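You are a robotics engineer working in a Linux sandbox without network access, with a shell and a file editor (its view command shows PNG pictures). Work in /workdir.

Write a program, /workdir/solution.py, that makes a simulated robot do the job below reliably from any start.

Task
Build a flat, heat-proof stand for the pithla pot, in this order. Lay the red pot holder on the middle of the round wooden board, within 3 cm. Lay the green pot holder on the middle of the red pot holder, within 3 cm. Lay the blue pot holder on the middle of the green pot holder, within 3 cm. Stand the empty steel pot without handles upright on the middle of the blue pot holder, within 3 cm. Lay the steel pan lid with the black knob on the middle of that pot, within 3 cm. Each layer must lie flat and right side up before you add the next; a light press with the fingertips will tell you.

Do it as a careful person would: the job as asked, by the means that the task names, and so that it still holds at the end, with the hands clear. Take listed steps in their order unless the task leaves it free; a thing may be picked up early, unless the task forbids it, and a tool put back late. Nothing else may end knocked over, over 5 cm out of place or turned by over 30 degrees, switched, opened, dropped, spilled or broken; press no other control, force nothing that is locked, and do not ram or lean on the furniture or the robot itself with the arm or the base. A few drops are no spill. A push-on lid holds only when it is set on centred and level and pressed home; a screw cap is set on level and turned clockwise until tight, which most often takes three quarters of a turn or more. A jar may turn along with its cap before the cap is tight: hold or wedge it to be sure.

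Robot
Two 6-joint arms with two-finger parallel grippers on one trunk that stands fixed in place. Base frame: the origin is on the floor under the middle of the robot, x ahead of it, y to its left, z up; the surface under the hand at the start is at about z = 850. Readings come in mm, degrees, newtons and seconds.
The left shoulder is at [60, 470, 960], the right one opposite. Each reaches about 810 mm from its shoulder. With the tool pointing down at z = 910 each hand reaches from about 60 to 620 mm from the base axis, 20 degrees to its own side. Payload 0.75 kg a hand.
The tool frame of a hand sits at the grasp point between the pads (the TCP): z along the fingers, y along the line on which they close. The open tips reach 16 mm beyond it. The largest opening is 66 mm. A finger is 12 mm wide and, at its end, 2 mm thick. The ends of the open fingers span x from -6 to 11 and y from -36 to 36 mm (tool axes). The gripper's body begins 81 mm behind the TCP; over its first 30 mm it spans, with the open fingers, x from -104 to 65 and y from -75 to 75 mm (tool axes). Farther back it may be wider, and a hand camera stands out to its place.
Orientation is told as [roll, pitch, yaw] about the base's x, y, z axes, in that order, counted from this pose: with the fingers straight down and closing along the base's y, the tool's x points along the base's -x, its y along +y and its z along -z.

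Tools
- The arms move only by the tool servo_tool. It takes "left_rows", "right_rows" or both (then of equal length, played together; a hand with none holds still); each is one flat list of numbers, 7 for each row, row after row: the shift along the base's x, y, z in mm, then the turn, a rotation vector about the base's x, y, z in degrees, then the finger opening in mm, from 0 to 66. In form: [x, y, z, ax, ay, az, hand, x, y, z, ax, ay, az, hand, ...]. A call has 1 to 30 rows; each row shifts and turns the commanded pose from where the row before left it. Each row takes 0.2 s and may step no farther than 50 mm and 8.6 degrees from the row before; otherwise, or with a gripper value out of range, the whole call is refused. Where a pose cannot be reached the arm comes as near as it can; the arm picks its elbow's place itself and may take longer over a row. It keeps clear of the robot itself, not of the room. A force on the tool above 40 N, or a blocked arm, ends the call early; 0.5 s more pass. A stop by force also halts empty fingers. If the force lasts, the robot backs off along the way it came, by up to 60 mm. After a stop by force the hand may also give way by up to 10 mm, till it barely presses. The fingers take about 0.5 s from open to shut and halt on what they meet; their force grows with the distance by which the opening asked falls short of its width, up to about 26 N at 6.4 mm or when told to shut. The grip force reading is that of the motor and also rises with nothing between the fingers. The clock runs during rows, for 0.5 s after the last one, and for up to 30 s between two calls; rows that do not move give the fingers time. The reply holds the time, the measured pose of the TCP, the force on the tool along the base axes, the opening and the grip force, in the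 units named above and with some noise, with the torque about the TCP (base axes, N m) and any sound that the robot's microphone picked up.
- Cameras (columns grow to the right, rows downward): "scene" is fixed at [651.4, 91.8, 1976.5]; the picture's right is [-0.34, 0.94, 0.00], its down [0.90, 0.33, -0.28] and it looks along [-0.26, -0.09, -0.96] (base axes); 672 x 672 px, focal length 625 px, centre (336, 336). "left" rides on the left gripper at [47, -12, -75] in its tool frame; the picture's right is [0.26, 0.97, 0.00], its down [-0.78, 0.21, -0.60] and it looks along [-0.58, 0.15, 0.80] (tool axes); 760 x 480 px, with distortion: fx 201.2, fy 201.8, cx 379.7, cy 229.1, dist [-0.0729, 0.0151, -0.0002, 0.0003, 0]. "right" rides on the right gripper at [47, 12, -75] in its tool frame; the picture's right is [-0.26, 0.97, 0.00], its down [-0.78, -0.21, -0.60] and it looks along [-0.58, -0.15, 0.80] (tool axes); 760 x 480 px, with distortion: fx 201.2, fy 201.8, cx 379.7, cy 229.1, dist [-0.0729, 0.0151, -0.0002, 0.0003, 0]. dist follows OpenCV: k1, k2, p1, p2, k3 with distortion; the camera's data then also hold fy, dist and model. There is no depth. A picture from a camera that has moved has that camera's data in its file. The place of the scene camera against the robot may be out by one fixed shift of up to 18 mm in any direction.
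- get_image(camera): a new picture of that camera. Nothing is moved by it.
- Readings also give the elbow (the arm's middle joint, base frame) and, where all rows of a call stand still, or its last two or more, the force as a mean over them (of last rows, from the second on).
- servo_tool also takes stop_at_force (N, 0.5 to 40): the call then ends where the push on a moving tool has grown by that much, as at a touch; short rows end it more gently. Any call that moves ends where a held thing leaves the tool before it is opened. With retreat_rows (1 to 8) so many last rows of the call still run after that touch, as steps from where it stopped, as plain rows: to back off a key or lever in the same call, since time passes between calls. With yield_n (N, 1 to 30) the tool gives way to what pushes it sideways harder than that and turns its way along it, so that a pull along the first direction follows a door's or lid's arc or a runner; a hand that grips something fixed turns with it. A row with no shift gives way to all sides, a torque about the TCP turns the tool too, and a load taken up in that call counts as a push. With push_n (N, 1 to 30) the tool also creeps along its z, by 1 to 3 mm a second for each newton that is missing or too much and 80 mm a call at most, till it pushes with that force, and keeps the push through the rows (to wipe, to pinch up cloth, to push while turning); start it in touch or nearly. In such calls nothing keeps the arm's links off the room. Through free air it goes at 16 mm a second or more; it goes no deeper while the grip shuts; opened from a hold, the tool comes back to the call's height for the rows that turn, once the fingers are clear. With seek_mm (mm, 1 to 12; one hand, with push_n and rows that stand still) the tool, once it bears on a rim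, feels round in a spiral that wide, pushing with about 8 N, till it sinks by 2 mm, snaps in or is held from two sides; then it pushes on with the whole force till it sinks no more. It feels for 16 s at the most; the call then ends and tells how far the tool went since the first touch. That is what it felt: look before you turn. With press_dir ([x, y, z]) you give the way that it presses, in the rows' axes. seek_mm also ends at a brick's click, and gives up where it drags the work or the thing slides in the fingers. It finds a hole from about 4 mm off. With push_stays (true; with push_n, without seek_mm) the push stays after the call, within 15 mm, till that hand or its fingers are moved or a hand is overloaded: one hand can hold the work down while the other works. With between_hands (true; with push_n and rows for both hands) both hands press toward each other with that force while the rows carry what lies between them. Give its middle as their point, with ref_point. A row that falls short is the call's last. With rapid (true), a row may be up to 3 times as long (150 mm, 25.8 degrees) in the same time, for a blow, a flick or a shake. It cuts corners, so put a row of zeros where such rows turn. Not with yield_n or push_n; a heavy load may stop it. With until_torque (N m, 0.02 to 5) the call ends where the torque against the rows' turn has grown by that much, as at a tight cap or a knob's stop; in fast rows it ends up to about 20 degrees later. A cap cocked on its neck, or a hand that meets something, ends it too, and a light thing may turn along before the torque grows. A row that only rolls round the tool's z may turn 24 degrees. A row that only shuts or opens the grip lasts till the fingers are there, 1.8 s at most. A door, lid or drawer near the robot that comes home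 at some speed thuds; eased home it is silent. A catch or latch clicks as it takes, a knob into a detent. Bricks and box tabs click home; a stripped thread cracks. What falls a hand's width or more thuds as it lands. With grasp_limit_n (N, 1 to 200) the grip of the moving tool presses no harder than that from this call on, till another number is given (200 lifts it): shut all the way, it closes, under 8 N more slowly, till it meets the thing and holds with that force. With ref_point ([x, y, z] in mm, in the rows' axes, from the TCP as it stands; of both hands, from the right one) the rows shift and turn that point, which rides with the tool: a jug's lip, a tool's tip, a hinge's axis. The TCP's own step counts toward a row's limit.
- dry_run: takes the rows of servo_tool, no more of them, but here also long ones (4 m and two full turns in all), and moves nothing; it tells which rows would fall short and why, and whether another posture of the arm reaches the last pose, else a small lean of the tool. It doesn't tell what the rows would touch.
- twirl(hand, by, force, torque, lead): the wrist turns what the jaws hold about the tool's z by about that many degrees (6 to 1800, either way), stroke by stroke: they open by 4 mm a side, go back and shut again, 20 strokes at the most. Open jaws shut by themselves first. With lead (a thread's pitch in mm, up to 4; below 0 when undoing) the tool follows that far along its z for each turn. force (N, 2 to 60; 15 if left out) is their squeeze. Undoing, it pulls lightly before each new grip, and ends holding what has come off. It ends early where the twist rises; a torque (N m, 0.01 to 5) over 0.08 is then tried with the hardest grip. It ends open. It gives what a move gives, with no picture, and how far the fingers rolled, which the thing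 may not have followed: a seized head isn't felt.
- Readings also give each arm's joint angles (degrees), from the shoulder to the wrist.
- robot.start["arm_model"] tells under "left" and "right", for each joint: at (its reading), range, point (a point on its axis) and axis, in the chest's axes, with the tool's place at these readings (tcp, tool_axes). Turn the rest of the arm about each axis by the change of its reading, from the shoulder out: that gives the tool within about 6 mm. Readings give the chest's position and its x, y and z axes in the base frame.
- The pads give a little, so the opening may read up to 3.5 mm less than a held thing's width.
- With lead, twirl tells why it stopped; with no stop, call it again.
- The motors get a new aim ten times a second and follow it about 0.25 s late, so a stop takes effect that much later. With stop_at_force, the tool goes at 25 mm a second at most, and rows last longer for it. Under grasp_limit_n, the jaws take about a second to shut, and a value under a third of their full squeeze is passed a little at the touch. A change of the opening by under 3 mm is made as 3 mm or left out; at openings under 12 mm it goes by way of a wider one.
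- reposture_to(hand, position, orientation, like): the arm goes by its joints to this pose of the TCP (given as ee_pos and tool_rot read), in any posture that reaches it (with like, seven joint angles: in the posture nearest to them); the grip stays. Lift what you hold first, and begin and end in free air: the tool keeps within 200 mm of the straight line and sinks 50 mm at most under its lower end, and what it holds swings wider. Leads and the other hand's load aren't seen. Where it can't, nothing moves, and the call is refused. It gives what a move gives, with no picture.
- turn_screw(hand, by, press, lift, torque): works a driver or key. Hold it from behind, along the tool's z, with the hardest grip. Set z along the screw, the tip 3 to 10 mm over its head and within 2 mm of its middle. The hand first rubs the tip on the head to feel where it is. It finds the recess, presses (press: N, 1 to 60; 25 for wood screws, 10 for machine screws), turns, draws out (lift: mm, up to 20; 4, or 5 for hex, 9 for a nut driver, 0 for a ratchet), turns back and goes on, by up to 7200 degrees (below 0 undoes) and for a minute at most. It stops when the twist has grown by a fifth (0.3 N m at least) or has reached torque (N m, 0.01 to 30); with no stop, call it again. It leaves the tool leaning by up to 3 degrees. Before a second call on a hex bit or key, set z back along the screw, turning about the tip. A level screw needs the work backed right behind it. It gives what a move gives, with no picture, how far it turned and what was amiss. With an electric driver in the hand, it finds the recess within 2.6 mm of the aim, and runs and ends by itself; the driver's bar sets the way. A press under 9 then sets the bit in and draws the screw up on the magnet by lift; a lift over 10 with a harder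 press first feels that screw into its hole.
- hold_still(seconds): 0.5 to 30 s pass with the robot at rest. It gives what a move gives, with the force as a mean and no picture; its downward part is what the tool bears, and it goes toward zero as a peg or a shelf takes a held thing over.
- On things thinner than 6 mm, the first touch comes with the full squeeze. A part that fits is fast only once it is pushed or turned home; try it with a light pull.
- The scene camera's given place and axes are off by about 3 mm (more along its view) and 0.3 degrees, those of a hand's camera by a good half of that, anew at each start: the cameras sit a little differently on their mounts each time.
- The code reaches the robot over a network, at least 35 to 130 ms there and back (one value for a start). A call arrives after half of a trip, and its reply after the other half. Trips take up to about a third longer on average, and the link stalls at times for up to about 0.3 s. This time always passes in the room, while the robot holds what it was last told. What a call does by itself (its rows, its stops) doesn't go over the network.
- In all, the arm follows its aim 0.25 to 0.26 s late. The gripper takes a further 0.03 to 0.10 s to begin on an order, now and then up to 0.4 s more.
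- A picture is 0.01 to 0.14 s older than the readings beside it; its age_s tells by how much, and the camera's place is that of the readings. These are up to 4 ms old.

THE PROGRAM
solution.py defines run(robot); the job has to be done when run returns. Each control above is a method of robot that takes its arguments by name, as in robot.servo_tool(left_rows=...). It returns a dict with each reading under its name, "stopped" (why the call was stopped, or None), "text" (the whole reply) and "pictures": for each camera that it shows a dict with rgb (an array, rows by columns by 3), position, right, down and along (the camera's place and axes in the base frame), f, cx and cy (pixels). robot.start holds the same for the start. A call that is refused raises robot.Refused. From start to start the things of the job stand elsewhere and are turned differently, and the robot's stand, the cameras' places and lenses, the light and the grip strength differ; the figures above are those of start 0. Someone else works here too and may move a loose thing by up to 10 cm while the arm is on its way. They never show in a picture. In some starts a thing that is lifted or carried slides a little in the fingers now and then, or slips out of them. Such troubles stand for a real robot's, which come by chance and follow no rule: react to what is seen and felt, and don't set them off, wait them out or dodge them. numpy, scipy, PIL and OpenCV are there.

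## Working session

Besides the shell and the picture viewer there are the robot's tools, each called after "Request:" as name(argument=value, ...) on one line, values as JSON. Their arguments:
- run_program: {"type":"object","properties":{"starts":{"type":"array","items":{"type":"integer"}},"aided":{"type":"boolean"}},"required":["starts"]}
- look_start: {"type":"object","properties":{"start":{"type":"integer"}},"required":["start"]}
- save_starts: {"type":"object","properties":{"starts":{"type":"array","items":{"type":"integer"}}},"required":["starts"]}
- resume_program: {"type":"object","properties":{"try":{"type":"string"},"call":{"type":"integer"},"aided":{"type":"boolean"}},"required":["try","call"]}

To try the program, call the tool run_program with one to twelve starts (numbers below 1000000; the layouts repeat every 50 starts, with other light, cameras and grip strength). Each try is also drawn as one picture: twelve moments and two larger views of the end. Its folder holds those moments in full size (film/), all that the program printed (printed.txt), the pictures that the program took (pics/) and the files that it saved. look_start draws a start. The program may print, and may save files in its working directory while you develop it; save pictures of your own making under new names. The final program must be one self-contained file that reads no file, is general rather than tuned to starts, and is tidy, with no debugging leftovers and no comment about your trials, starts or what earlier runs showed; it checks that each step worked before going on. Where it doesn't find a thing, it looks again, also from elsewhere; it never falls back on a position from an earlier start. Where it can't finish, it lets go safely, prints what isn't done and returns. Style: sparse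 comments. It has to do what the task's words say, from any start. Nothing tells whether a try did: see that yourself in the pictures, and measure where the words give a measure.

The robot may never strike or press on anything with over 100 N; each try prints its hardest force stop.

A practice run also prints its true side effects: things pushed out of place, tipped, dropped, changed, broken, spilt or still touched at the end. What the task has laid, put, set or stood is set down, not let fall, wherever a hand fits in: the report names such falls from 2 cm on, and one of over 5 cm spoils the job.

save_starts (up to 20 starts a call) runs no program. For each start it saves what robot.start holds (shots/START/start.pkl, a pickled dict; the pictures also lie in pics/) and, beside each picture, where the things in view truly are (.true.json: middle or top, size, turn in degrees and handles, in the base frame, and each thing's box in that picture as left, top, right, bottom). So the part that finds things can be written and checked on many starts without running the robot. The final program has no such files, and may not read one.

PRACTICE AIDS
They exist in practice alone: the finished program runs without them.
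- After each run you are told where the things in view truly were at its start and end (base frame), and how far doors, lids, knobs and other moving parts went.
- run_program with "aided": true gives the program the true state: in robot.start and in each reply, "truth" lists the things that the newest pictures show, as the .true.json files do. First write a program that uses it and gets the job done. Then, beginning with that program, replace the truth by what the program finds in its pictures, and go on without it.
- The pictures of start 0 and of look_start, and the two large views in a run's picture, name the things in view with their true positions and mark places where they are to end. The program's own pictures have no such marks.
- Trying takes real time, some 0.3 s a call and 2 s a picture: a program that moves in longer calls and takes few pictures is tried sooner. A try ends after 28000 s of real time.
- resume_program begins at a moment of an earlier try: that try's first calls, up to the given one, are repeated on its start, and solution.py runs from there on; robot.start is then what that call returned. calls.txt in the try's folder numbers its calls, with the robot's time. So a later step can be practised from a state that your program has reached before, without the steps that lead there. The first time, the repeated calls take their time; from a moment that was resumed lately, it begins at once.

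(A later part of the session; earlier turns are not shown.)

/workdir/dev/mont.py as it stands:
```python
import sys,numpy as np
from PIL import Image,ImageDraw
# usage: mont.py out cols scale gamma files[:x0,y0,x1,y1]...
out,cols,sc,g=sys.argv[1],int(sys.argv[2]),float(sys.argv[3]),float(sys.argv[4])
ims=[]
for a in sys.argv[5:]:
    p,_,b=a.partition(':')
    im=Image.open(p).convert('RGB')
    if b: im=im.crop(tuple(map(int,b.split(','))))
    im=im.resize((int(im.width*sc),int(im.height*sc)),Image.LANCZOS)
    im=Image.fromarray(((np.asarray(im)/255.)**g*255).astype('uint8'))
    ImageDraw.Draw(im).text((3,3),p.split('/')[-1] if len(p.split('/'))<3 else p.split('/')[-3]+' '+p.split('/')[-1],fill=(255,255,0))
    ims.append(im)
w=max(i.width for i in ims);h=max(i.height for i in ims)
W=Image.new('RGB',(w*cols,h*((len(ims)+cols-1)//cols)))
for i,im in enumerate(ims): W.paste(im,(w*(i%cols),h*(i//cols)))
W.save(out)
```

```bash
cd /workdir; awk '/choose green/{c++} c>=1 && c<=2' runs/014_start8/log.txt | cut -c1-190 | grep -v "^SIGHT" | head -70
```

```text
  => choose green right cost 10 lean 15 camx 1.0 stack [420.9 127.8 888.5]
TAKE green pot holder
  [79] r p [ 389.4 -101.4  953. ] lead [ 2.5  3.  -0.3] [ 1.2  0.2 -0.9] op 44.1 f [-17.  -24.8  -6.1] [587.6 113.2 139.3] 
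  [80] PIC 12 right truth [395.0, -176.0, 856.0] yaw 0.0 tilt 0 z [850.0, 862.0]
  => sight True bias [-4.9 -4.4 -8. ] twist [0.9 0.7 4.4]
  [81] r p [397.4 -67.  924.6] lead [ 1.6  0.9 -5.1] [ 1.3  0.7 -0.6] op 44.1 f [2.9 4.5 7. ] [587.1 102.9 146.9] 
  [82] PIC 13 right truth [395.0, -176.0, 856.0] yaw 0.0 tilt 0 z [850.0, 862.0]
  => sight True bias [-5.2 -5.  -8.3] twist [0.5 0.1 4.3]
  [83] r p [396.6 -74.2 891. ] lead [1.9 1.3 3.7] [ 1.7  0.3 -0.4] op 44.1 f [ 8.7 12.   4. ] [577.1  97.5 146.9] 
  [84] r p [396.1 -75.4 890.5] lead [ 2.7  2.8 13. ] [ 2.4 -0.4 -0.2] op 44.1 f [15.6 20.8  1.2] [577.   97.8 146.8] 
  [85] r p [396.2 -75.8 891.2] lead [ 3.4  4.8 21.6] [ 3.1 -1.2 -0.2] op 44.1 f [-0.6  0.2 -7.8] [577.2  98.  146.5] 
  [86] r p [398.4 -74.6 898. ] lead [ 1.8  5.5 23.3] [ 3.6 -1.4 -0.4] op 44.1 f [ 5.2  6.6 -5.9] [578.7  98.4 146.4] 
  [87] PIC 14 right truth [395.0, -176.0, 856.0] yaw 0.0 tilt 0 z [850.0, 862.0]
  => sight True bias [-6.2 -5.8 -8.4] twist [0.3 0.1 4.7]
  [88] r p [397.2 -76.9 889.1] lead [ 2.6  3.1 18.9] [ 3.2 -1.2 -0.5] op 44.1 f [19.1 26.3 -1.1] [572.1  95.  146.9] 
  [89] r p [397.7 -79.7 884.7] lead [ 2.8  3.6 18.9] [ 2.9 -0.8 -0.5] op 44.1 f [18.6 25.4 -1.5] [569.3  93.8 147.2] 
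  [90] r p [397.7 -79.7 883.9] lead [ 2.9  3.8 16.7] [ 3.  -0.7 -0.5] op 44.1 f [17.9 23.1  0. ] [569.   93.6 147.2] 
  [91] r p [397.9 -79.9 882.2] lead [ 2.7  4.  15.4] [ 2.8 -0.7 -0.4] op 44.1 f [16.2 22.7  1. ] [568.1  93.1 147.3] 
  [92] r p [398.1 -79.9 880.1] lead [ 2.6  4.3 14.5] [ 2.8 -0.7 -0.5] op 44.1 f [11.1 15.3 -1. ] [567.7  92.8 147.3] 
  [93] r p [398.8 -78.6 879.7] lead [ 1.8  3.3 11.9] [ 2.4 -0.4 -0.6] op 44.1 f [13.7 18.   1.1] [567.5  92.2 147.3] 
  [94] r p [399.  -78.4 879. ] lead [1.6 3.1 9.6] [ 2.2 -0.3 -0.6] op 44.1 f [13.2 16.1  1.9] [566.9  91.8 147.3] 
  [95] r p [398.4 -79.5 875.3] lead [ 2.2  4.2 10.3] [ 2.4 -0.5 -0.6] op 44.1 f [10.3 13.4  1. ] [565.8  91.4 147.3] 
  [96] r p [398.5 -79.2 873.6] lead [1.8 4.  9. ] [ 2.2 -0.3 -0.7] op 44.1 f [11.9 15.9  1.5] [564.9  90.7 147.4] 
  [97] r p [398.5 -79.5 871.2] lead [1.6 4.3 8.4] [ 2.1 -0.3 -0.6] op 44.1 f [12.9 14.9  1.5] [564.   90.2 147.5] 
  [98] r p [398.5 -79.4 871.2] lead [1.6 4.2 8.4] [ 2.1 -0.2 -0.1] op 0.0 f [ 2.1  1.9 -0.8] [564.1  90.2 148. ] 
TROUBLE take the green pot holder is not in the fingers
TROUBLE lay the green pot holder is not in the fingers
RECOVER
LET_GO
  [99] r p [398.6 -79.6 871.3] lead [1.5 4.4 8.3] [ 2.1 -0.1 -0.1] op 44.1 f [4.3 5.6 0.3] [563.9  90.1 148. ] 
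  [100] r p [396.6 -65.1 939.3] lead [ 0.8  2.2 -0. ] [ 1.3  0.2 -0.3] op 44.1 f [-18.3 -26.4  -6.6] [592.9 106.8 146.5] 
SURVEY
  [101] r p [ 129.  -243.3 1080. ] lead [-2.8 -0.9 -1.6] [ 0.4 -0.9  0.1] op 44.1 f [4.7 9.7 3.9] [399.4  94.4   2.5] 
  [102] PIC 15 scene truth [397.0, -186.0, 856.0] yaw 0.0 tilt 0 z [850.0, 862.0]
  => survey rou[417.  121.6 861. ]0 red[423.6 124.4 878. ]-165 gre[ 394.2 -200.4  856. ]90 blu[ 366.4 -425.1  856. ]93 ste[ 646.9 -167.5  938. ]-0 pan[640.6 345.  851. ]1 off [  1.8 318.6 22
LAY green pot holder
CHOOSE green pot holder
  => choose green right cost 10 lean 15 camx 1.0 stack [421.  127.8 888.5]
TAKE green pot holder
  [103] r p [ 397.3 -103.8  962.1] lead [ 2.9  1.3 -1.1] [ 0.9 -0.1 -0.9] op 44.1 f [-19.2 -25.2  -6.6] [596.6 118.6 141.6] 
  [104] PIC 16 right truth [397.0, -186.0, 856.0] yaw 0.0 tilt 0 z [850.0, 862.0]
  => sight True bias [-5.9 -4.7 -8.8] twist [0.9 0.4 4.3]
  [105] r p [399.1 -80.3 900.1] lead [ 3.7  3.  19.4] [ 3.3 -1.2 -0.4] op 44.1 f [21.1 27.4  0.7] [581.2 101.1 146.8] 
  [106] r p [400.9 -77.3 919.9] lead [ 2.7  1.6 20. ] [ 3.1 -0.9 -0.3] op 44.1 f [19.  25.6  1.3] [580.6 100.3 146.4] 
  [107] PIC 17 right truth [397.0, -186.0, 856.0] yaw 0.0 tilt 0 z [850.0, 862.0]
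  => sight True bias [-5.3 -5.6 -9. ] twist [0.5 0.1 4.4]
  [108] r p [399.3 -82.8 901.6] lead [ 2.7  1.3 18.9] [ 3.2 -0.8 -0.4] op 44.1 f [18.9 26.   0. ] [572.5  96.6 146.3] 
  [109] PIC 18 right truth [397.0, -186.0, 856.0] yaw 0.0 tilt 0 z [850.0, 862.0]
  => sight True bias [-5.7 -6.1 -8.7] twist [0.5 0.1 4.5]
  [110] r p [400.4 -89.7 886. ] lead [ 2.1  2.1 17.8] [ 3.2 -0.9 -0.5] op 44.1 f [18.6 23.8 -0.7] [565.2  93.3 146.5] 
  [111] r p [400.4 -89.8 883.8] lead [ 1.8  2.6 17. ] [ 3.1 -0.9 -0.5] op 44.1 f [17.6 23.6 -0.3] [564.4  92.8 146.6] 
  [112] r p [400.2 -90.  881.2] lead [ 1.6  3.2 16.6] [ 3.  -0.8 -0.5] op 44.1 f [17.2 22.   0.7] [563.2  92.1 146.7] 
  [113] r p [400.3 -89.7 879.9] lead [ 1.3  3.5 14.9] [ 2.9 -0.7 -0.5] op 44.1 f [15.5 19.6 -0.1] [562.7  91.8 146.8] 
  [114] r p [400.3 -89.4 879.1] lead [ 1.1  3.6 12.7] [ 2.8 -0.6 -0.3] op 44.1 f [16.5 18.7  0.6] [562.2  91.4 147. ] 
  [115] r p [400.1 -89.8 876.1] lead [ 1.3  4.  12.7] [ 2.8 -0.6 -0.4] op 44.1 f [15.5 18.4  1. ] [561.1  90.8 147. ] 
  [116] r p [400.1 -89.1 875.4] lead [ 1.1  3.8 10.4] [ 2.6 -0.3 -0.3] op 44.1 f [11.9 13.4  0.9] [560.7  90.4 147.2] 
  [117] r p [400.2 -88.8 873.6] lead [1.  3.5 9.2] [ 2.4 -0.2 -0.4] op 44.1 f [12.3 15.9  1.8] [559.9  89.9 147.2] 
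  [118] r p [400.2 -88.7 872.3] lead [0.8 3.3 7.5] [ 2.3 -0.2 -0.4] op 44.1 f [12.  14.   1.8] [559.5  89.5 147.3] 
  [119] r p [399.9 -88.8 870.5] lead [0.8 3.3 6.3] [ 2.2 -0.1 -0.4] op 43.8 f [16.8 19.1  6.5] [558.4  89.  147.4] 
  [120] r p [397.3 -87.6 870. ] lead [3.4 2.1 6.8] [ 2.  -0.4 -0.5] op 0.0 f [ 7.5 11.   3. ] [557.6  88.8 147.4] 
TROUBLE take the green pot holder is not in the fingers
TROUBLE lay the green pot holder is not in the fingers
RECOVER
LET_GO
  [121] r p [400.7 -88.8 870.8] lead [0.  3.3 6. ] [ 1.9  0.3 -0.4] op 43.2 f [14.7 17.5  3.3] [557.5  88.4 147.5] 
  [122] r p [398.1 -75.  938.6] lead [1.4 2.8 0.2] [ 0.9  0.3 -0.2] op 43.5 f [-18.9 -24.6  -5.3] [584.4 103.  146.4] 
SURVEY
  [123] r p [ 128.  -241.4 1080.8] lead [-2.3 -2.5 -2.1] [ 0.1 -1.1  0.1] op 43.5 f [ 4.5 11.9  4.9] [400.5  94.3   2.6] 
  [124] PIC 19 scene truth [395.0, -192.0, 856.0] yaw 1.0 tilt 0 z [850.0, 862.0]
  => survey rou[417.  121.6 861. ]0 red[423.6 124.4 878. ]-166 gre[ 392.4 -206.2  856. ]91 blu[ 366.5 -425.1  856. ]93 ste[ 646.9 -167.6  938. ]-0 pan[640.6 345.  851. ]1 off [  1.8 324.6 22
```

```bash
cd /workdir && awk '/choose pan/{c++} c>=1' runs/014_start14/log.txt | cut -c1-200 | grep -v "^SIGHT\|^MEASURE\|^CHOOSE" | head -150
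```

```text
  => choose pan l left cost 3 lean 20 camx -0.9 stack [411.2 134.4 992.5]
TAKE pan lid
  [338] l p [616.5 342.  956.7] lead [2.3 2.2 1. ] [ 0.6 -1.2  0.9] op 66.1 f [-21.3   4.3  -5. ] [529.7  59.1   3.2] 
  [339] PIC 55 left truth [640.0, 340.0, 870.0] yaw -90.0 tilt 0 z [850.0, 889.0]
  => sight True bias [-2.4  3.8 -2.6] twist [-1.5  2.1  1.7]
  [340] l p [625.5 345.6 939. ] lead [ 2.6 -1.4  0.2] [ 0.8 -1.2  0.8] op 66.1 f [-13.1   4.3  -0.6] [529.8  56.6   1.1] 
  [341] PIC 56 left truth [640.0, 340.0, 870.0] yaw -90.0 tilt 0 z [850.0, 889.0]
  => sight True bias [-2.5  5.1 -2.9] twist [-1.6  2.   1.7]
  [342] l p [632.  339.3 917. ] lead [ 3.4 -1.6  2. ] [ 1.  -1.4  0.6] op 66.1 f [-19.2   5.7   0. ] [531.9  54.8   0.3] 
  [343] PIC 57 left truth [640.0, 340.0, 870.0] yaw -90.0 tilt 0 z [850.0, 889.0]
  => sight True bias [-2.8  5.6 -2.7] twist [-1.6  1.9  1.7]
  [344] l p [641.5 336.6 895.4] lead [ 3.1 -1.4  2.6] [ 1.1 -1.6  0.3] op 66.1 f [-20.1   5.6   0.7] [536.1  53.1   0.1] 
  [345] l p [642.7 336.  895.8] lead [ 1.9 -0.8  2.2] [ 0.9 -1.2  0.3] op 30.8 f [-6.4  3.3  3.2] [536.4  52.9  -0.2] 
  [346] l p [642.2 336.2 915.5] lead [ 2.4 -1.  17.5] [ 0.5 -2.6  0.5] op 31.8 f [-9.5  1.6 -6.6] [545.8  58.5   0.2] 
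  [347] l p [642.5 336.6 916.3] lead [0. 0. 0.] [0. 0. 0.] op 0.0 f [-7.   2.6 -2.5] [546.2  58.7   0.2] stopped in row 1 (left hand): the held thing left the tool; the commanded pose is now the measu
TROUBLE lay the left arm was stopped: stopped in row 1 (left hand): the held thing left the tool; the commanded pose is now the measured one
RECOVER
LET_GO
  [348] l p [641.9 335.9 916.3] lead [0.6 0.7 0. ] [ 0.2 -0.2 -0.1] op 65.8 f [0.8 0.4 1.6] [546.2  58.8   0.1] 
  [349] l p [622.2 340.9 965. ] lead [-2.1 -0.4 17.7] [-0.3 -1.7 -0.2] op 65.8 f [-0.8  0.3 -8. ] [547.9  66.4   0.2] 
SURVEY
  [350] l p [ 126.5  242.  1078.1] lead [-3.7  2.4 -5.4] [ 0.  -0.1 -0.1] op 65.8 f [ 1.2 -0.4 -9.5] [392.8  91.8   1.6] 
  [351] PIC 58 scene truth [639.0, 341.0, 870.0] yaw -91.0 tilt 0 z [850.0, 889.0]
  => survey rou[416.3 122.  861. ]-0 red[412.  118.4 878. ]45 gre[418.4 129.7 888.5]-119 blu[414.1 133.3 899. ]-121 ste[411.2 134.4 991.5]8 pan[637.8 343.4 851. ]1 off [  0.5   2.5   5.8   5.9 308.3]
LAY pan lid
  => choose pan l left cost 3 lean 20 camx -0.9 stack [411.2 134.4 992.5]
TAKE pan lid
  [352] l p [614.  343.7 972.7] lead [ 1.1  0.7 -6.2] [-0.   0.3  0.3] op 65.8 f [-21.    3.9  -6.3] [531.   60.6   3.5] 
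  [353] PIC 59 left truth [639.0, 341.0, 870.0] yaw -91.0 tilt 0 z [850.0, 889.0]
  => sight True bias [-3.9  3.5 -3.3] twist [-1.3  1.8  1.7]
  [354] l p [624.4 345.7 938.9] lead [ 2.7 -1.1 -6.2] [0.1 0.  0.1] op 65.8 f [-17.5   3.   -1.2] [530.8  57.4   3.9] 
  [355] PIC 60 left truth [639.0, 341.0, 870.0] yaw -91.0 tilt 0 z [850.0, 889.0]
  => sight True bias [-4.   4.4 -2.7] twist [-1.4  1.8  1.7]
  [356] l p [632.6 344.  918. ] lead [ 3.3 -3.8 -5.6] [ 0.2 -0.3 -0.2] op 65.8 f [-20.6   4.6  -0.7] [533.1  55.5   3.8] 
  [357] PIC 61 left truth [639.0, 341.0, 870.0] yaw -91.0 tilt 0 z [850.0, 889.0]
  => sight True bias [-3.8  4.6 -2.7] twist [-1.3  1.8  1.7]
  [358] l p [640.7 337.7 895.5] lead [ 3.5 -2.5 -5.1] [ 0.2 -0.3 -0.2] op 65.8 f [-20.7   5.7   0.5] [535.4  53.1   3.4] 
  [359] l p [642.6 337.2 895.4] lead [ 1.6 -2.  -5. ] [ 0.2  0.1 -0.2] op 30.8 f [-21.7   4.8   0.1] [535.9  52.7   3.3] 
  [360] l p [642.2 336.8 913.7] lead [ 2.  -1.6 11.7] [-0.2 -1.2 -0.2] op 30.8 f [-12.4   3.9  -8.4] [544.8  58.    3.2] 
  [361] l p [641.5 336.7 917.9] lead [ 3.1 -1.1 24.2] [-0.4 -2.6 -0.2] op 30.8 f [ -1.9  -1.1 -11.1] [545.3  58.5   3.2] 
  [362] l p [643.1 336.4 931.6] lead [ 2.6 -0.3 23. ] [-0.4 -2.7 -0.2] op 30.8 f [ 9.2 -2.5 -6. ] [546.1  58.7   3.2] 
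  [363] PIC 62 left truth [641.0, 340.0, 906.0] yaw -91.0 tilt 0 z [886.0, 926.0]
  => measure_hold hold [15.9  1.2 38.6] lean [ 0.1 -0.6  0. ] pose [638.1 342.6 887.2] op 30.8
  [364] PIC 63 scene truth [641.0, 340.0, 906.0] yaw -91.0 tilt 0 z [886.0, 926.0]
CARRY
  [365] l p [ 502.6  255.9 1109.3] lead [-9.6  1.9  7.1] [-0.6 -0.8  0.2] op 30.8 f [16.1 -7.8  3.1] [531.5  77.1 -11.3] 
  [366] l p [ 408.8  129.5 1120.8] lead [-1.7  0.6 -5.9] [-0.6  0.5  0.1] op 30.8 f [-11.9  14.9 -14.3] [543.3  83.4 -32. ] 
  [367] PIC 64 left truth [408.0, 136.0, 1094.0] yaw -92.0 tilt 1 z [1073.0, 1116.0]
  => measure_hold hold [16.  -0.4 38.5] lean [ 0.5 -1.4  0. ] pose [ 403.8  134.2 1076.5] op 30.8
ALIGN
  [368] l p [ 416.7  127.6 1065. ] lead [-1.2  3.  -6.1] [-0.7  0.6  0.2] op 30.8 f [ 5.7 -7.8  5.2] [517.7  73.6 -32.6] 
  [369] PIC 65 scene truth [416.0, 134.0, 1033.0] yaw -94.0 tilt 1 z [1011.0, 1056.0]
  => align bias [-0.2  8.2 -2.7]
CARRY
  [370] l p [ 473.2   71.6 1077.7] lead [-0.4  2.1 -5.3] [-0.7  0.6 -0.2] op 30.4 f [-18.9  19.7 -14.6] [591.5  88.9 -29.5] 
  [371] PIC 66 left truth [474.0, 78.0, 1047.0] yaw -94.0 tilt 1 z [1024.0, 1070.0]
  => measure_hold hold [18.4  1.2 42.1] lean [ 0.6 -1.7  0. ] pose [ 470.2   81.3 1029.2] op 30.4
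ALIGN
  [372] l p [ 476.1   69.3 1069.1] lead [-0.6  2.1 -5.5] [-0.5  0.5 -0.1] op 30.4 f [-13.7  13.   -8.2] [593.   89.4 -28.8] 
  [373] PIC 67 scene truth [475.0, 76.0, 1039.0] yaw -94.0 tilt 2 z [1014.0, 1063.0]
  => align bias [-0.6  6.8 -2.7]
SET_DOWN
  [374] l p [ 478.7   68.2 1044.2] lead [-2.9  4.7  9.2] [-1.5 -0.7  0.3] op 30.4 f [ 18.6 -21.9   8.2] [588.6  86.7 -28.9] 
  [375] l p [ 479.2   70.7 1047.7] lead [-5.7  4.8 20.5] [-2.4 -1.3  0.1] op 30.4 f [  0.2  -0.1 -10.7] [587.5  86.2 -29.3] 
  [376] l p [ 477.1   72.1 1061. ] lead [-6.4  3.5 18.4] [-2.3 -1.2 -0.2] op 30.4 f [ 2.  -1.1 -9.7] [587.5  86.3 -29.4] 
  [377] l p [ 477.4   71.7 1061.4] lead [-7.1  3.2 15. ] [-2.1 -0.9 -0.1] op 30.4 f [ 24.7 -25.2  10.1] [587.1  85.9 -29.4] 
  [378] l p [ 477.8   71.3 1057.7] lead [-7.5  3.6 15.7] [-2.1 -1.  -0.1] op 30.4 f [ 24.2 -24.    9.7] [586.1  85.2 -29.5] 
  [379] l p [ 476.5   71.6 1054.3] lead [-6.9  3.  16.1] [-2.1 -1.  -0.1] op 30.4 f [ 24.4 -24.2   9.8] [583.5  84.1 -29.8] 
  [380] l p [ 476.6   71.3 1052. ] lead [-7.   2.9 15.4] [-2.  -1.  -0.2] op 30.4 f [ 23.4 -24.6   9.4] [582.5  83.5 -30. ] 
  [381] l p [ 476.1   71.2 1048.9] lead [-6.6  2.8 15.5] [-2.  -1.  -0.2] op 30.4 f [ 24.  -24.4   8.1] [580.8  82.7 -30.2] 
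  [382] l p [ 475.8   71.1 1045.6] lead [-6.2  2.6 15.8] [-2.  -1.  -0.2] op 30.4 f [ 22.9 -23.9   7.7] [579.1  81.9 -30.3] 
  [383] l p [ 476.1   70.4 1042.8] lead [-6.2  3.2 15.6] [-1.9 -1.1 -0.1] op 30.4 f [ 23.2 -24.    7.4] [578.3  81.3 -30.4] 
  [384] l p [ 475.9   70.5 1040.8] lead [-5.9  3.3 14.6] [-1.9 -1.  -0.1] op 30.4 f [ 22.3 -23.5   8.3] [576.9  80.6 -30.5] 
  [385] l p [ 475.2   71.  1040.8] lead [-4.9  2.9 11.6] [-1.6 -0.6 -0.1] op 30.4 f [ 18.6 -20.3   6.3] [574.6  79.5 -30.6] 
  [386] l p [ 475.    71.1 1040.7] lead [-4.7  2.8  8.7] [-1.6 -0.5 -0.1] op 30.4 f [ 21.  -21.3  10.4] [573.7  79.1 -30.7] 
  [387] l p [ 474.9   71.4 1040.7] lead [-4.6  2.5  5.7] [-1.3 -0.1 -0. ] op 30.4 f [ 20.9 -20.1  10.7] [571.9  78.2 -30.8] 
  [388] l p [ 473.2   73.3 1055.8] lead [-2.9  0.6  4.1] [-1.1 -0.1 -0.3] op 30.4 f [-13.6  13.6 -13. ] [576.4  80.8 -30.7] 
  [389] l p [ 475.2   72.8 1059.7] lead [-2.   0.5 -3.9] [-0.2  0.3 -0.2] op 30.4 f [-18.9  21.  -13.5] [579.8  82.1 -30.7] 
LET_GO
  [390] l p [ 475.7   72.8 1059.6] lead [-2.5  0.5 -3.8] [-0.5  0.6 -0.3] op 65.5 f [-14.2  16.9  -9.6] [580.   82.2 -30.7] 
  [391] l p [ 452.8   83.3 1132.5] lead [-2.2 -0.1 -7.3] [ 0.   0.5 -0.4] op 65.5 f [-16.7  20.  -16.3] [599.1  97.3 -29.5] 
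SURVEY
  [392] l p [ 124.5  238.4 1085.3] lead [ -3.9   4.8 -12.6] [ 0.8  0.4 -0.3] op 65.5 f [  3.2 -11.    5.1] [398.7  92.4   0.7] 
  [393] PIC 68 scene truth [500.0, 26.0, 950.0] yaw -102.0 tilt 46 z [816.0, 1085.0]
SEEK pan lid
  [394] PIC 69 scene truth [500.0, 26.0, 950.0] yaw -102.0 tilt 46 z [816.0, 1085.0]
  [395] l p [ 274.1  208.6 1143.4] lead [ -1.3   1.8 -10.7] [0.7 0.5 0.3] op 65.5 f [ -8.6   9.4 -10.2] [504.8 102.8   0.9] 
  [396] PIC 70 left truth [500.0, 26.0, 950.0] yaw -102.0 tilt 46 z [816.0, 1085.0]
  [397] l p [ 123.4  241.6 1084. ] lead [ -2.8   1.6 -11.3] [ 0.5  0.1 -0. ] op 65.5 f [ 3.9 -9.2  7.8] [396.5  92.6   1.2] 
  => survey rou[471.6  78.6 861. ]-0 red[471.6  78.6 878. ]45 gre[471.6  78.6 888.5]-119 blu[471.6  78.6 899. ]-121 ste[471.6  78.6 991.5]0 pan[416.8 137.6 904.5]0 off [ 5.6 11.1  0.2  5.6 80.5]
LAY pan lid
  => choose pan l left cost 5 lean 35 camx -0.6 stack [471.6  78.6 992.5]
TAKE pan lid
  [398] l p [ 385.5  163.9 1024.7] lead [ -0.9  -0.7 -14.3] [0.6 0.5 0.3] op 65.5 f [-1.7  1.6  3.7] [394.4  36.9   5.7] 
  [399] PIC 71 left truth [500.0, 26.0, 950.0] yaw -102.0 tilt 46 z [816.0, 1085.0]
  => sight False bias [-0.6  6.8 -2.7] twist [-1.3  1.8  1.7]
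TROUBLE take the pan lid is not where it was
TROUBLE lay the pan lid is not where it was
RECOVER
LET_GO
  [400] l p [ 359.4  189.2 1079.3] lead [-2.8  3.6  2.2] [-0.4 -1.   0.1] op 65.5 f [-0.9 -0.7 -9.2] [404.3  48.6   5.8] 
SURVEY
  [401] l p [ 123.6  242.5 1079.9] lead [-3.   0.7 -7.2] [ 0.2  0.1 -0. ] op 65.5 f [ 1.9 -3.6 -4.9] [393.3  92.1   1.2] 
  [402] PIC 72 scene truth [500.0, 26.0, 950.0] yaw -102.0 tilt 46 z [816.0, 1085.0]
  => survey rou[407.2 140.1 861. ]-0 red[407.2 140.1 878. ]45 gre[407.2 140.1 888.5]-119 blu[407.2 140.1 899. ]-121 ste[407.2 140.1 991.5]6 pan[933.8  45.  851. ]-0 off [  5.6  11.1   0.2   5.6 535.1]
LAY pan lid
RECOVER
```

```bash
cd /workdir && P=runs/014_start8/pics; ls $P | grep png | sed -n 13,24p | tr '\n' ' '; F=$(ls $P/*.png | sed -n 15,17p); Q=$(ls runs/014_start14/pics/*.png | sed -n 68p); python3 dev/mont.py /tmp/m.png 2 1 0.8 $F $Q:150,100,600,580; for s in 2 7 5 12; do echo == $s; grep -m1 -B24 -A8 "TROUBLE take" runs/014_start$s/log.txt | cut -c1-170 | grep -v "^SIGHT\|^TROUBLE lay\|^RECOV\|^LET\|^SURV"; done
```

```text
073_scene.png 092_scene.png 095_right.png 097_right.png 102_right.png 120_scene.png 123_right.png 126_right.png 128_right.png 146_scene.png 148_right.png 152_right.png == 2
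  [21] PIC 3 left truth [336.0, 391.0, 856.0] yaw -11.0 tilt 0 z [850.0, 862.0]
  => sight True bias [-3.7  9.1 -5.8] twist [-0.  -2.4  0.7]
  [22] l p [355.2 483.6 917.6] lead [ 5.5 -1.9 -5.4] [-0.1  0.4 -0.1] op 44.0 f [-11.9   0.7   0.3] [342.8  63.5 -75.3] 
  [23] PIC 4 left truth [353.0, 341.0, 856.0] yaw -11.0 tilt 0 z [850.0, 862.0]
  => sight False bias [-3.7  9.1 -5.8] twist [-0.  -2.4  0.7]
  [24] l p [359.8 482.6 899.8] lead [ 1.1 -2.5 -9.4] [-0.2  1.1  0.1] op 44.0 f [0.6 0.9 6.4] [336.5  59.1 -75.8] 
  [25] l p [356.5 482.1 896.9] lead [-0.  -2.5 -6.5] [-0.4  1.3  0.4] op 44.0 f [3.3 1.  2.8] [333.5  58.9 -75.8] 
  [26] PIC 5 left truth [367.0, 301.0, 856.0] yaw -11.0 tilt 0 z [850.0, 862.0]
  => sight False bias [-3.7  9.1 -5.8] twist [-0.  -2.4  0.7]
  [27] l p [353.6 481.9 882.1] lead [ 1.8 -2.4 -8.8] [-0.6  1.4  0.2] op 44.0 f [0.5 0.3 6.2] [325.3  55.8 -76.3] 
  [28] l p [352.6 480.8 878.6] lead [ 4.6 -1.1 -5.3] [-0.4  0.7  0. ] op 44.0 f [-10.5  -1.5  -0.1] [326.   56.1 -75.9] 
  [29] l p [353.9 481.3 879.1] lead [ 6.1 -0.4 -5.8] [-0.1  0.1 -0.1] op 44.0 f [-11.   -0.8   1.4] [326.8  56.  -75.8] 
  [30] l p [355.3 481.6 877.9] lead [ 5.4 -0.3 -6.3] [-0.2  0.4  0.3] op 44.0 f [-9.5 -1.   2.3] [326.7  55.5 -75.4] 
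  [31] l p [356.6 481.7 877.1] lead [ 4.2 -0.2 -7.2] [-0.1  0.6  0.3] op 44.0 f [-4.8 -0.4  3.9] [327.   55.2 -75.3] 
  [32] l p [357.8 482.  876.1] lead [ 2.4 -0.3 -8. ] [-0.2  0.8  0.3] op 44.0 f [-0.9 -0.8  5.6] [327.1  54.8 -75.3] 
  [33] l p [357.8 482.2 874.8] lead [ 1.2 -0.5 -8.4] [-0.2  0.9  0.3] op 44.0 f [ 0.9 -0.7  5.7] [326.3  54.4 -75.3] 
  [34] l p [356.5 482.1 873. ] lead [ 1.3 -0.5 -8.3] [-0.2  0.9  0.3] op 44.0 f [ 0.9 -0.8  5.9] [324.5  54.  -75.3] 
  [35] l p [356.4 482.2 871.3] lead [ 0.8 -0.6 -8.3] [-0.2  1.   0.3] op 44.0 f [ 1.1 -1.4  7. ] [323.5  53.5 -75.2] 
  [36] l p [355.1 482.3 869.7] lead [ 1.6 -0.8 -8.4] [-0.2  1.   0.3] op 44.0 f [ 1.  -1.1  6.4] [321.7  53.1 -75.2] 
  [37] l p [354.8 482.7 868.1] lead [ 2.1 -1.3 -8.6] [-0.2  0.9  0.3] op 44.0 f [ 1.  -1.   6.4] [321.2  52.9 -75.1] 
  [38] l p [355.1 482.6 866.6] lead [ 2.1 -1.5 -8.8] [-0.2  0.9  0.3] op 44.2 f [-0.4 -0.2  7.8] [321.   52.6 -75.1] 
  [39] l p [352.  483.4 866.3] lead [ 5.2 -2.3 -8.5] [-0.4  0.5  0.2] op 0.0 f [-7.1  0.6 15.5] [319.5  52.9 -75.4] 
TROUBLE take the red pot holder is not in the fingers
  [40] l p [351.7 483.2 866.5] lead [ 5.5 -2.1 -8.7] [-0.3  0.3  0.2] op 43.7 f [ 1.4 -0.1  0.8] [319.7  53.1 -75.3] 
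  [41] l p [345.8 484.6 932.7] lead [ 6.3 -1.2  3.8] [-0.5 -0.9  0. ] op 43.7 f [ 2.1  1.5 -9.8] [345.   67.5 -75.5] 
  [42] l p [ 122.6  245.2 1081.6] lead [ 1.1 -4.3 -5.8] [ 0.6 -0.9 -0.2] op 43.7 f [-1.6 10.1 -8.1] [401.4  96.1   1.9] 
  [43] PIC 6 scene truth [367.0, 301.0, 856.0] yaw -11.0 tilt 0 z [850.0, 862.0]
== 7
  [20] PIC 2 scene truth [370.0, 120.0, 861.0] yaw -90.0 tilt 0 z [850.0, 872.0]
  => survey rou[359.6 119.4 861. ]-0 red[298.  426.6 856. ]-17 gre[ 327.1 -123.8  856. ]-0 blu[ 397.8 -386.   856. ]179 ste[ 618.8 -161.6  938. ]1 pan[583.9 341.  851. ]-
LAY red pot holder
CHOOSE red pot holder
  => choose red p left cost 1 lean 0 camx -1.0 stack [354.1 117.9 878. ]
TAKE red pot holder
  [21] l p [362.6 405.2 948.4] lead [ 5.2  0.7 -4.4] [ 1.1 -0.7  0.5] op 44.0 f [-11.6   2.   -0.9] [392.   78.2   5.4] 
  [22] PIC 3 left truth [319.0, 420.0, 856.0] yaw -106.0 tilt 0 z [850.0, 862.0]
  => sight True bias [-9.3  0.7 -4.8] twist [-1.8  0.5  1.8]
  [23] l p [412.1 398.2 918.3] lead [ 3.5 -2.3 -6.9] [ 1.2 -0.7  0.1] op 44.0 f [-0.5  1.   5.1] [391.1  62.9   4.5] 
  [24] PIC 4 left truth [337.0, 361.0, 856.0] yaw -107.0 tilt 0 z [850.0, 862.0]
  => sight False bias [-9.3  0.7 -4.8] twist [-1.8  0.5  1.8]
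  [25] l p [412.4 394.4 896.1] lead [ 1.5 -1.4 -8.2] [1.3 0.  0.1] op 44.0 f [2.2 0.4 6.6] [381.3  58.    4.2] 
  [26] PIC 5 left truth [341.0, 348.0, 856.0] yaw -107.0 tilt 0 z [850.0, 862.0]
  => sight False bias [-9.3  0.7 -4.8] twist [-1.8  0.5  1.8]
  [27] l p [409.5 395.1 879.6] lead [ 2.4 -1.3 -9. ] [1.1 0.1 0.1] op 44.0 f [ 1.1 -0.1  6.6] [375.2  55.6   3.6] 
  [28] l p [409.5 395.1 875.9] lead [ 2.9 -1.2 -7.4] [ 1.1 -0.2  0.1] op 44.0 f [-0.9  1.3  5.8] [375.1  55.3   3.7] 
  [29] l p [410.  395.  875.6] lead [ 2.8 -1.  -9.1] [ 1.1 -0.   0.2] op 44.0 f [-4.3  0.9  9.8] [374.8  55.1   3.7] 
  [30] l p [410.5 395.  875.7] lead [  2.3  -1.  -11.3] [1.1 0.1 0.2] op 44.0 f [-2.9  0.2 12.5] [374.9  55.    3.7] 
  [31] l p [409.2 395.1 875.6] lead [ 3.6 -1.1 -4. ] [ 1.1 -0.3  0.2] op 44.0 f [-6.7  1.7 -1.4] [375.   55.4   3.8] 
  [32] l p [409.1 395.  875.8] lead [ 3.7 -1.  -4.2] [ 1.  -0.4  0.1] op 0.0 f [-6.6  2.  -1.9] [375.3  55.5   3.8] 
TROUBLE take the red pot holder is not in the fingers
  [33] l p [409.3 394.9 875.9] lead [ 3.5 -0.9 -4.3] [ 1.  -0.4  0.1] op 43.9 f [-7.7  1.8 -1.8] [375.6  55.6   3.8] 
  [34] l p [406.4 395.3 938.2] lead [ 3.5 -0.8  7.7] [ 0.8 -2.   0.2] op 43.9 f [-0.4 -0.9 -9.6] [402.3  69.1   5.7] 
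  [35] l p [ 130.9  252.  1078.4] lead [-1.6 -2.7 -3.6] [ 0.  -1.2  0.1] op 43.9 f [ 0.6  5.1 -6.4] [391.8  93.7   4.4] 
  [36] PIC 6 scene truth [341.0, 348.0, 856.0] yaw -107.0 tilt 0 z [850.0, 862.0]
== 5
  => survey rou[372.5 117.7 861. ]0 red[369.8 110.  878. ]75 gre[ 342.  -125.7  856. ]0 blu[ 387.8 -395.4  856. ]-177 ste[ 631.3 -184.2  938. ]6 pan[595.3 342.6 851. ]1 o
LAY green pot holder
CHOOSE green pot holder
  => choose green right cost 11 lean 15 camx 1.0 stack [372.7 120.9 888.5]
TAKE green pot holder
  [88] r p [ 430.4 -128.4  955.2] lead [ 0.6  0.8 -2.5] [ 1.4 -1.  -0.2] op 44.1 f [-15.6 -10.3  -3.4] [ 600.5  120.2 -137.3] 
  [89] PIC 13 right truth [350.0, -120.0, 856.0] yaw -90.0 tilt 0 z [850.0, 862.0]
  => sight True bias [ 1.9 -5.3 -3.5] twist [ 3.  -0.   0.2]
  [90] r p [ 455.6 -123.   893.8] lead [ 2.2  3.8 18.9] [ 2.8 -3.3 -0.2] op 44.1 f [30.2 23.3  0.9] [ 588.9  102.9 -140.2] 
  [91] r p [ 456.3 -120.3  911.1] lead [ 3.   4.1 23.1] [ 3.1 -3.6 -0.2] op 44.1 f [-4.7 -4.  -7.9] [ 588.4  102.5 -140. ] 
  [92] PIC 14 right truth [350.0, -120.0, 856.0] yaw -90.0 tilt 0 z [850.0, 862.0]
  => sight True bias [-0.5 -4.9 -3.9] twist [ 3.3  0.1 -1.1]
  [93] r p [ 455.8 -120.4  900.1] lead [ 1.3  4.1 18.4] [ 2.7 -3.1  0.3] op 44.1 f [28.  22.8  1.2] [ 582.1   98.2 -141.1] 
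  [94] PIC 15 right truth [350.0, -120.0, 856.0] yaw -90.0 tilt 0 z [850.0, 862.0]
  => sight True bias [-1.3 -4.8 -4.6] twist [ 3.4  0.3 -2.1]
  [95] r p [ 448.1 -121.2  880.7] lead [ 1.9  4.8 18.6] [ 2.7 -3.   0.3] op 44.1 f [25.9 21.5 -0.2] [ 573.4   94.2 -142.4] 
  [96] r p [ 447.3 -120.7  878.9] lead [ 3.   4.6 17.4] [ 2.7 -2.9  0.2] op 44.1 f [12.8 10.2 -2.3] [ 572.5   93.7 -142.4] 
  [97] r p [ 447.8 -120.2  878.9] lead [ 3.3  4.2 14.4] [ 2.5 -2.7  0.1] op 44.1 f [13.  10.8 -1.1] [ 572.3   93.4 -142.5] 
  [98] r p [ 448.8 -119.8  878. ] lead [ 2.3  3.8 12.3] [ 2.3 -2.6  0.1] op 44.1 f [20.1 16.1  1.5] [ 572.3   93.  -142.6] 
  [99] r p [ 449.1 -119.5  877.9] lead [2.  3.5 9.4] [ 2.2 -2.4  0.1] op 44.1 f [13.4 11.3  1.3] [ 572.    92.7 -142.6] 
  [100] r p [ 447.2 -121.3  881.8] lead [ 3.9  5.3 19. ] [ 2.8 -3.1 -0.1] op 44.1 f [-6.4 -6.6 -8.2] [ 573.4   94.5 -142.6] 
TROUBLE take the fingers did not get to the green pot holder
  [101] r p [ 460.5 -123.7  943.9] lead [2.3 0.7 5.5] [ 1.7 -1.4 -0.2] op 44.1 f [6.9 6.4 3.3] [ 604.7  117.3 -141.4] 
  [102] r p [ 123.2 -243.9 1074.9] lead [-1.9 -1.3 -0.3] [ 1.9  0.3 -0.3] op 44.1 f [ 3.2 10.6  5.4] [395.5  94.3   0.3] 
  [103] PIC 16 scene truth [350.0, -120.0, 856.0] yaw -90.0 tilt 0 z [850.0, 862.0]
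  => survey rou[372.5 117.7 861. ]0 red[369.7 110.  878. ]75 gre[ 341.9 -125.8  856. ]0 blu[ 387.7 -395.4  856. ]-177 ste[ 631.3 -184.2  938. ]3 pan[595.2 342.6 851. ]1 o
== 12
  => choose green left cost 7 lean 15 camx -1.0 stack [374.9 108.9 888.5]
TAKE green pot holder
  [119] l p [334.  -37.1 955.4] lead [ 1.9 -3.2  1.3] [-1.6  0.8 -0.1] op 44.4 f [-13.4  21.4  -5.1] [ 544.6   65.1 -144.2] 
  [120] PIC 20 left truth [333.0, -121.0, 856.0] yaw 0.0 tilt 0 z [850.0, 862.0]
  => sight True bias [ 3.3 -7.2  0.1] twist [-5.3 -2.2  1. ]
  [121] l p [338.  -13.7 917.2] lead [-2.1 -0.5 -5.5] [-0.4  0.9 -0.3] op 44.4 f [ 2.1 -3.   4.8] [ 540.2   67.8 -146.8] 
  [122] l p [333.7 -10.4 909.3] lead [-1.7 -1.2 -4.5] [-0.9  0.9 -0.3] op 44.4 f [1.  0.1 3.1] [ 538.1   68.  -147.3] 
  [123] PIC 21 left truth [332.0, -124.0, 856.0] yaw 0.0 tilt 0 z [850.0, 862.0]
  => sight True bias [ 1.1 -8.4 -0.8] twist [-5.3 -2.5  1. ]
  [124] l p [335.  -13.3 890.7] lead [-0.3 -3.1 -4.2] [-1.4  0.8 -0.2] op 44.4 f [ 2.3 -3.4  4.4] [ 537.7   66.3 -147.3] 
  [125] PIC 22 left truth [318.0, -189.0, 856.0] yaw 0.0 tilt 0 z [850.0, 862.0]
  => sight False bias [ 1.1 -8.4 -0.8] twist [-5.3 -2.5  1. ]
  [126] l p [335.7 -17.3 870.9] lead [ 0.4 -7.3  0.7] [-2.2  0.3 -0.2] op 44.4 f [-12.4  19.5   1. ] [ 538.9   64.9 -147.2] 
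  [127] l p [336.3 -22.3 874.2] lead [ 0.5 -6.4  2.3] [-2.1  0.2 -0.3] op 44.4 f [-11.1  20.   -1. ] [ 540.4   64.4 -147.4] 
  [128] l p [337.  -23.3 874.6] lead [-0.2 -5.  -1.1] [-1.8  0.3 -0.3] op 44.4 f [-4.2  7.8  2.4] [ 540.4   64.1 -147.4] 
  [129] l p [338.  -25.  874.6] lead [-1.2 -3.3 -4.1] [-1.5  0.5 -0.3] op 44.4 f [-0.2  1.8  5. ] [ 541.1   63.8 -147.3] 
  [130] l p [338.4 -25.8 872. ] lead [-1.6 -2.5 -4.5] [-1.3  0.6 -0.3] op 44.4 f [ 3.6 -4.   6. ] [ 540.6   63.2 -147.3] 
  [131] l p [337.4 -23.9 867.2] lead [-1.4 -2.6 -2.7] [-1.5  0.6 -0.4] op 44.4 f [ 4.1 -6.5  6.1] [ 538.2   62.4 -147.4] 
  [132] l p [336.8 -22.6 863.5] lead [-1.3 -2.7 -2. ] [-1.6  0.5 -0.4] op 44.4 f [ 5.2 -8.4  4.3] [ 536.5   61.8 -147.3] 
  [133] l p [336.7 -22.8 861.8] lead [-1.4 -1.9 -3.3] [-1.4  0.6 -0.4] op 44.4 f [ 3.5 -6.3  6.1] [ 535.6   61.2 -147.3] 
  [134] l p [332.5 -23.5 860.9] lead [ 2.8 -1.2 -2.4] [-1.5  0.3 -0.2] op 0.0 f [ 0.2 -0.4  6.2] [ 534.8   61.2 -147.5] 
TROUBLE take the green pot holder is not in the fingers
  [135] l p [336.6 -22.1 861.3] lead [-1.3 -2.6 -2.8] [-1.5  0.6 -0.5] op 43.2 f [ 1.6 -1.   5. ] [ 535.1   61.2 -147.4] 
  [136] l p [333.4   0.5 905.5] lead [ 2.9 -3.7 23.2] [-3.6 -0.7  0.1] op 43.5 f [-2.6  3.  -9.1] [ 537.3   70.3 -147.6] 
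  [137] l p [ 121.1  255.8 1074. ] lead [-2.2  2.6 -3.2] [ 0.4 -1.  -0.4] op 43.5 f [  5.2 -12.6   4.6] [389.4  95.4  -1.9] 
  [138] PIC 23 scene truth [318.0, -189.0, 856.0] yaw 0.0 tilt 0 z [850.0, 862.0]
```

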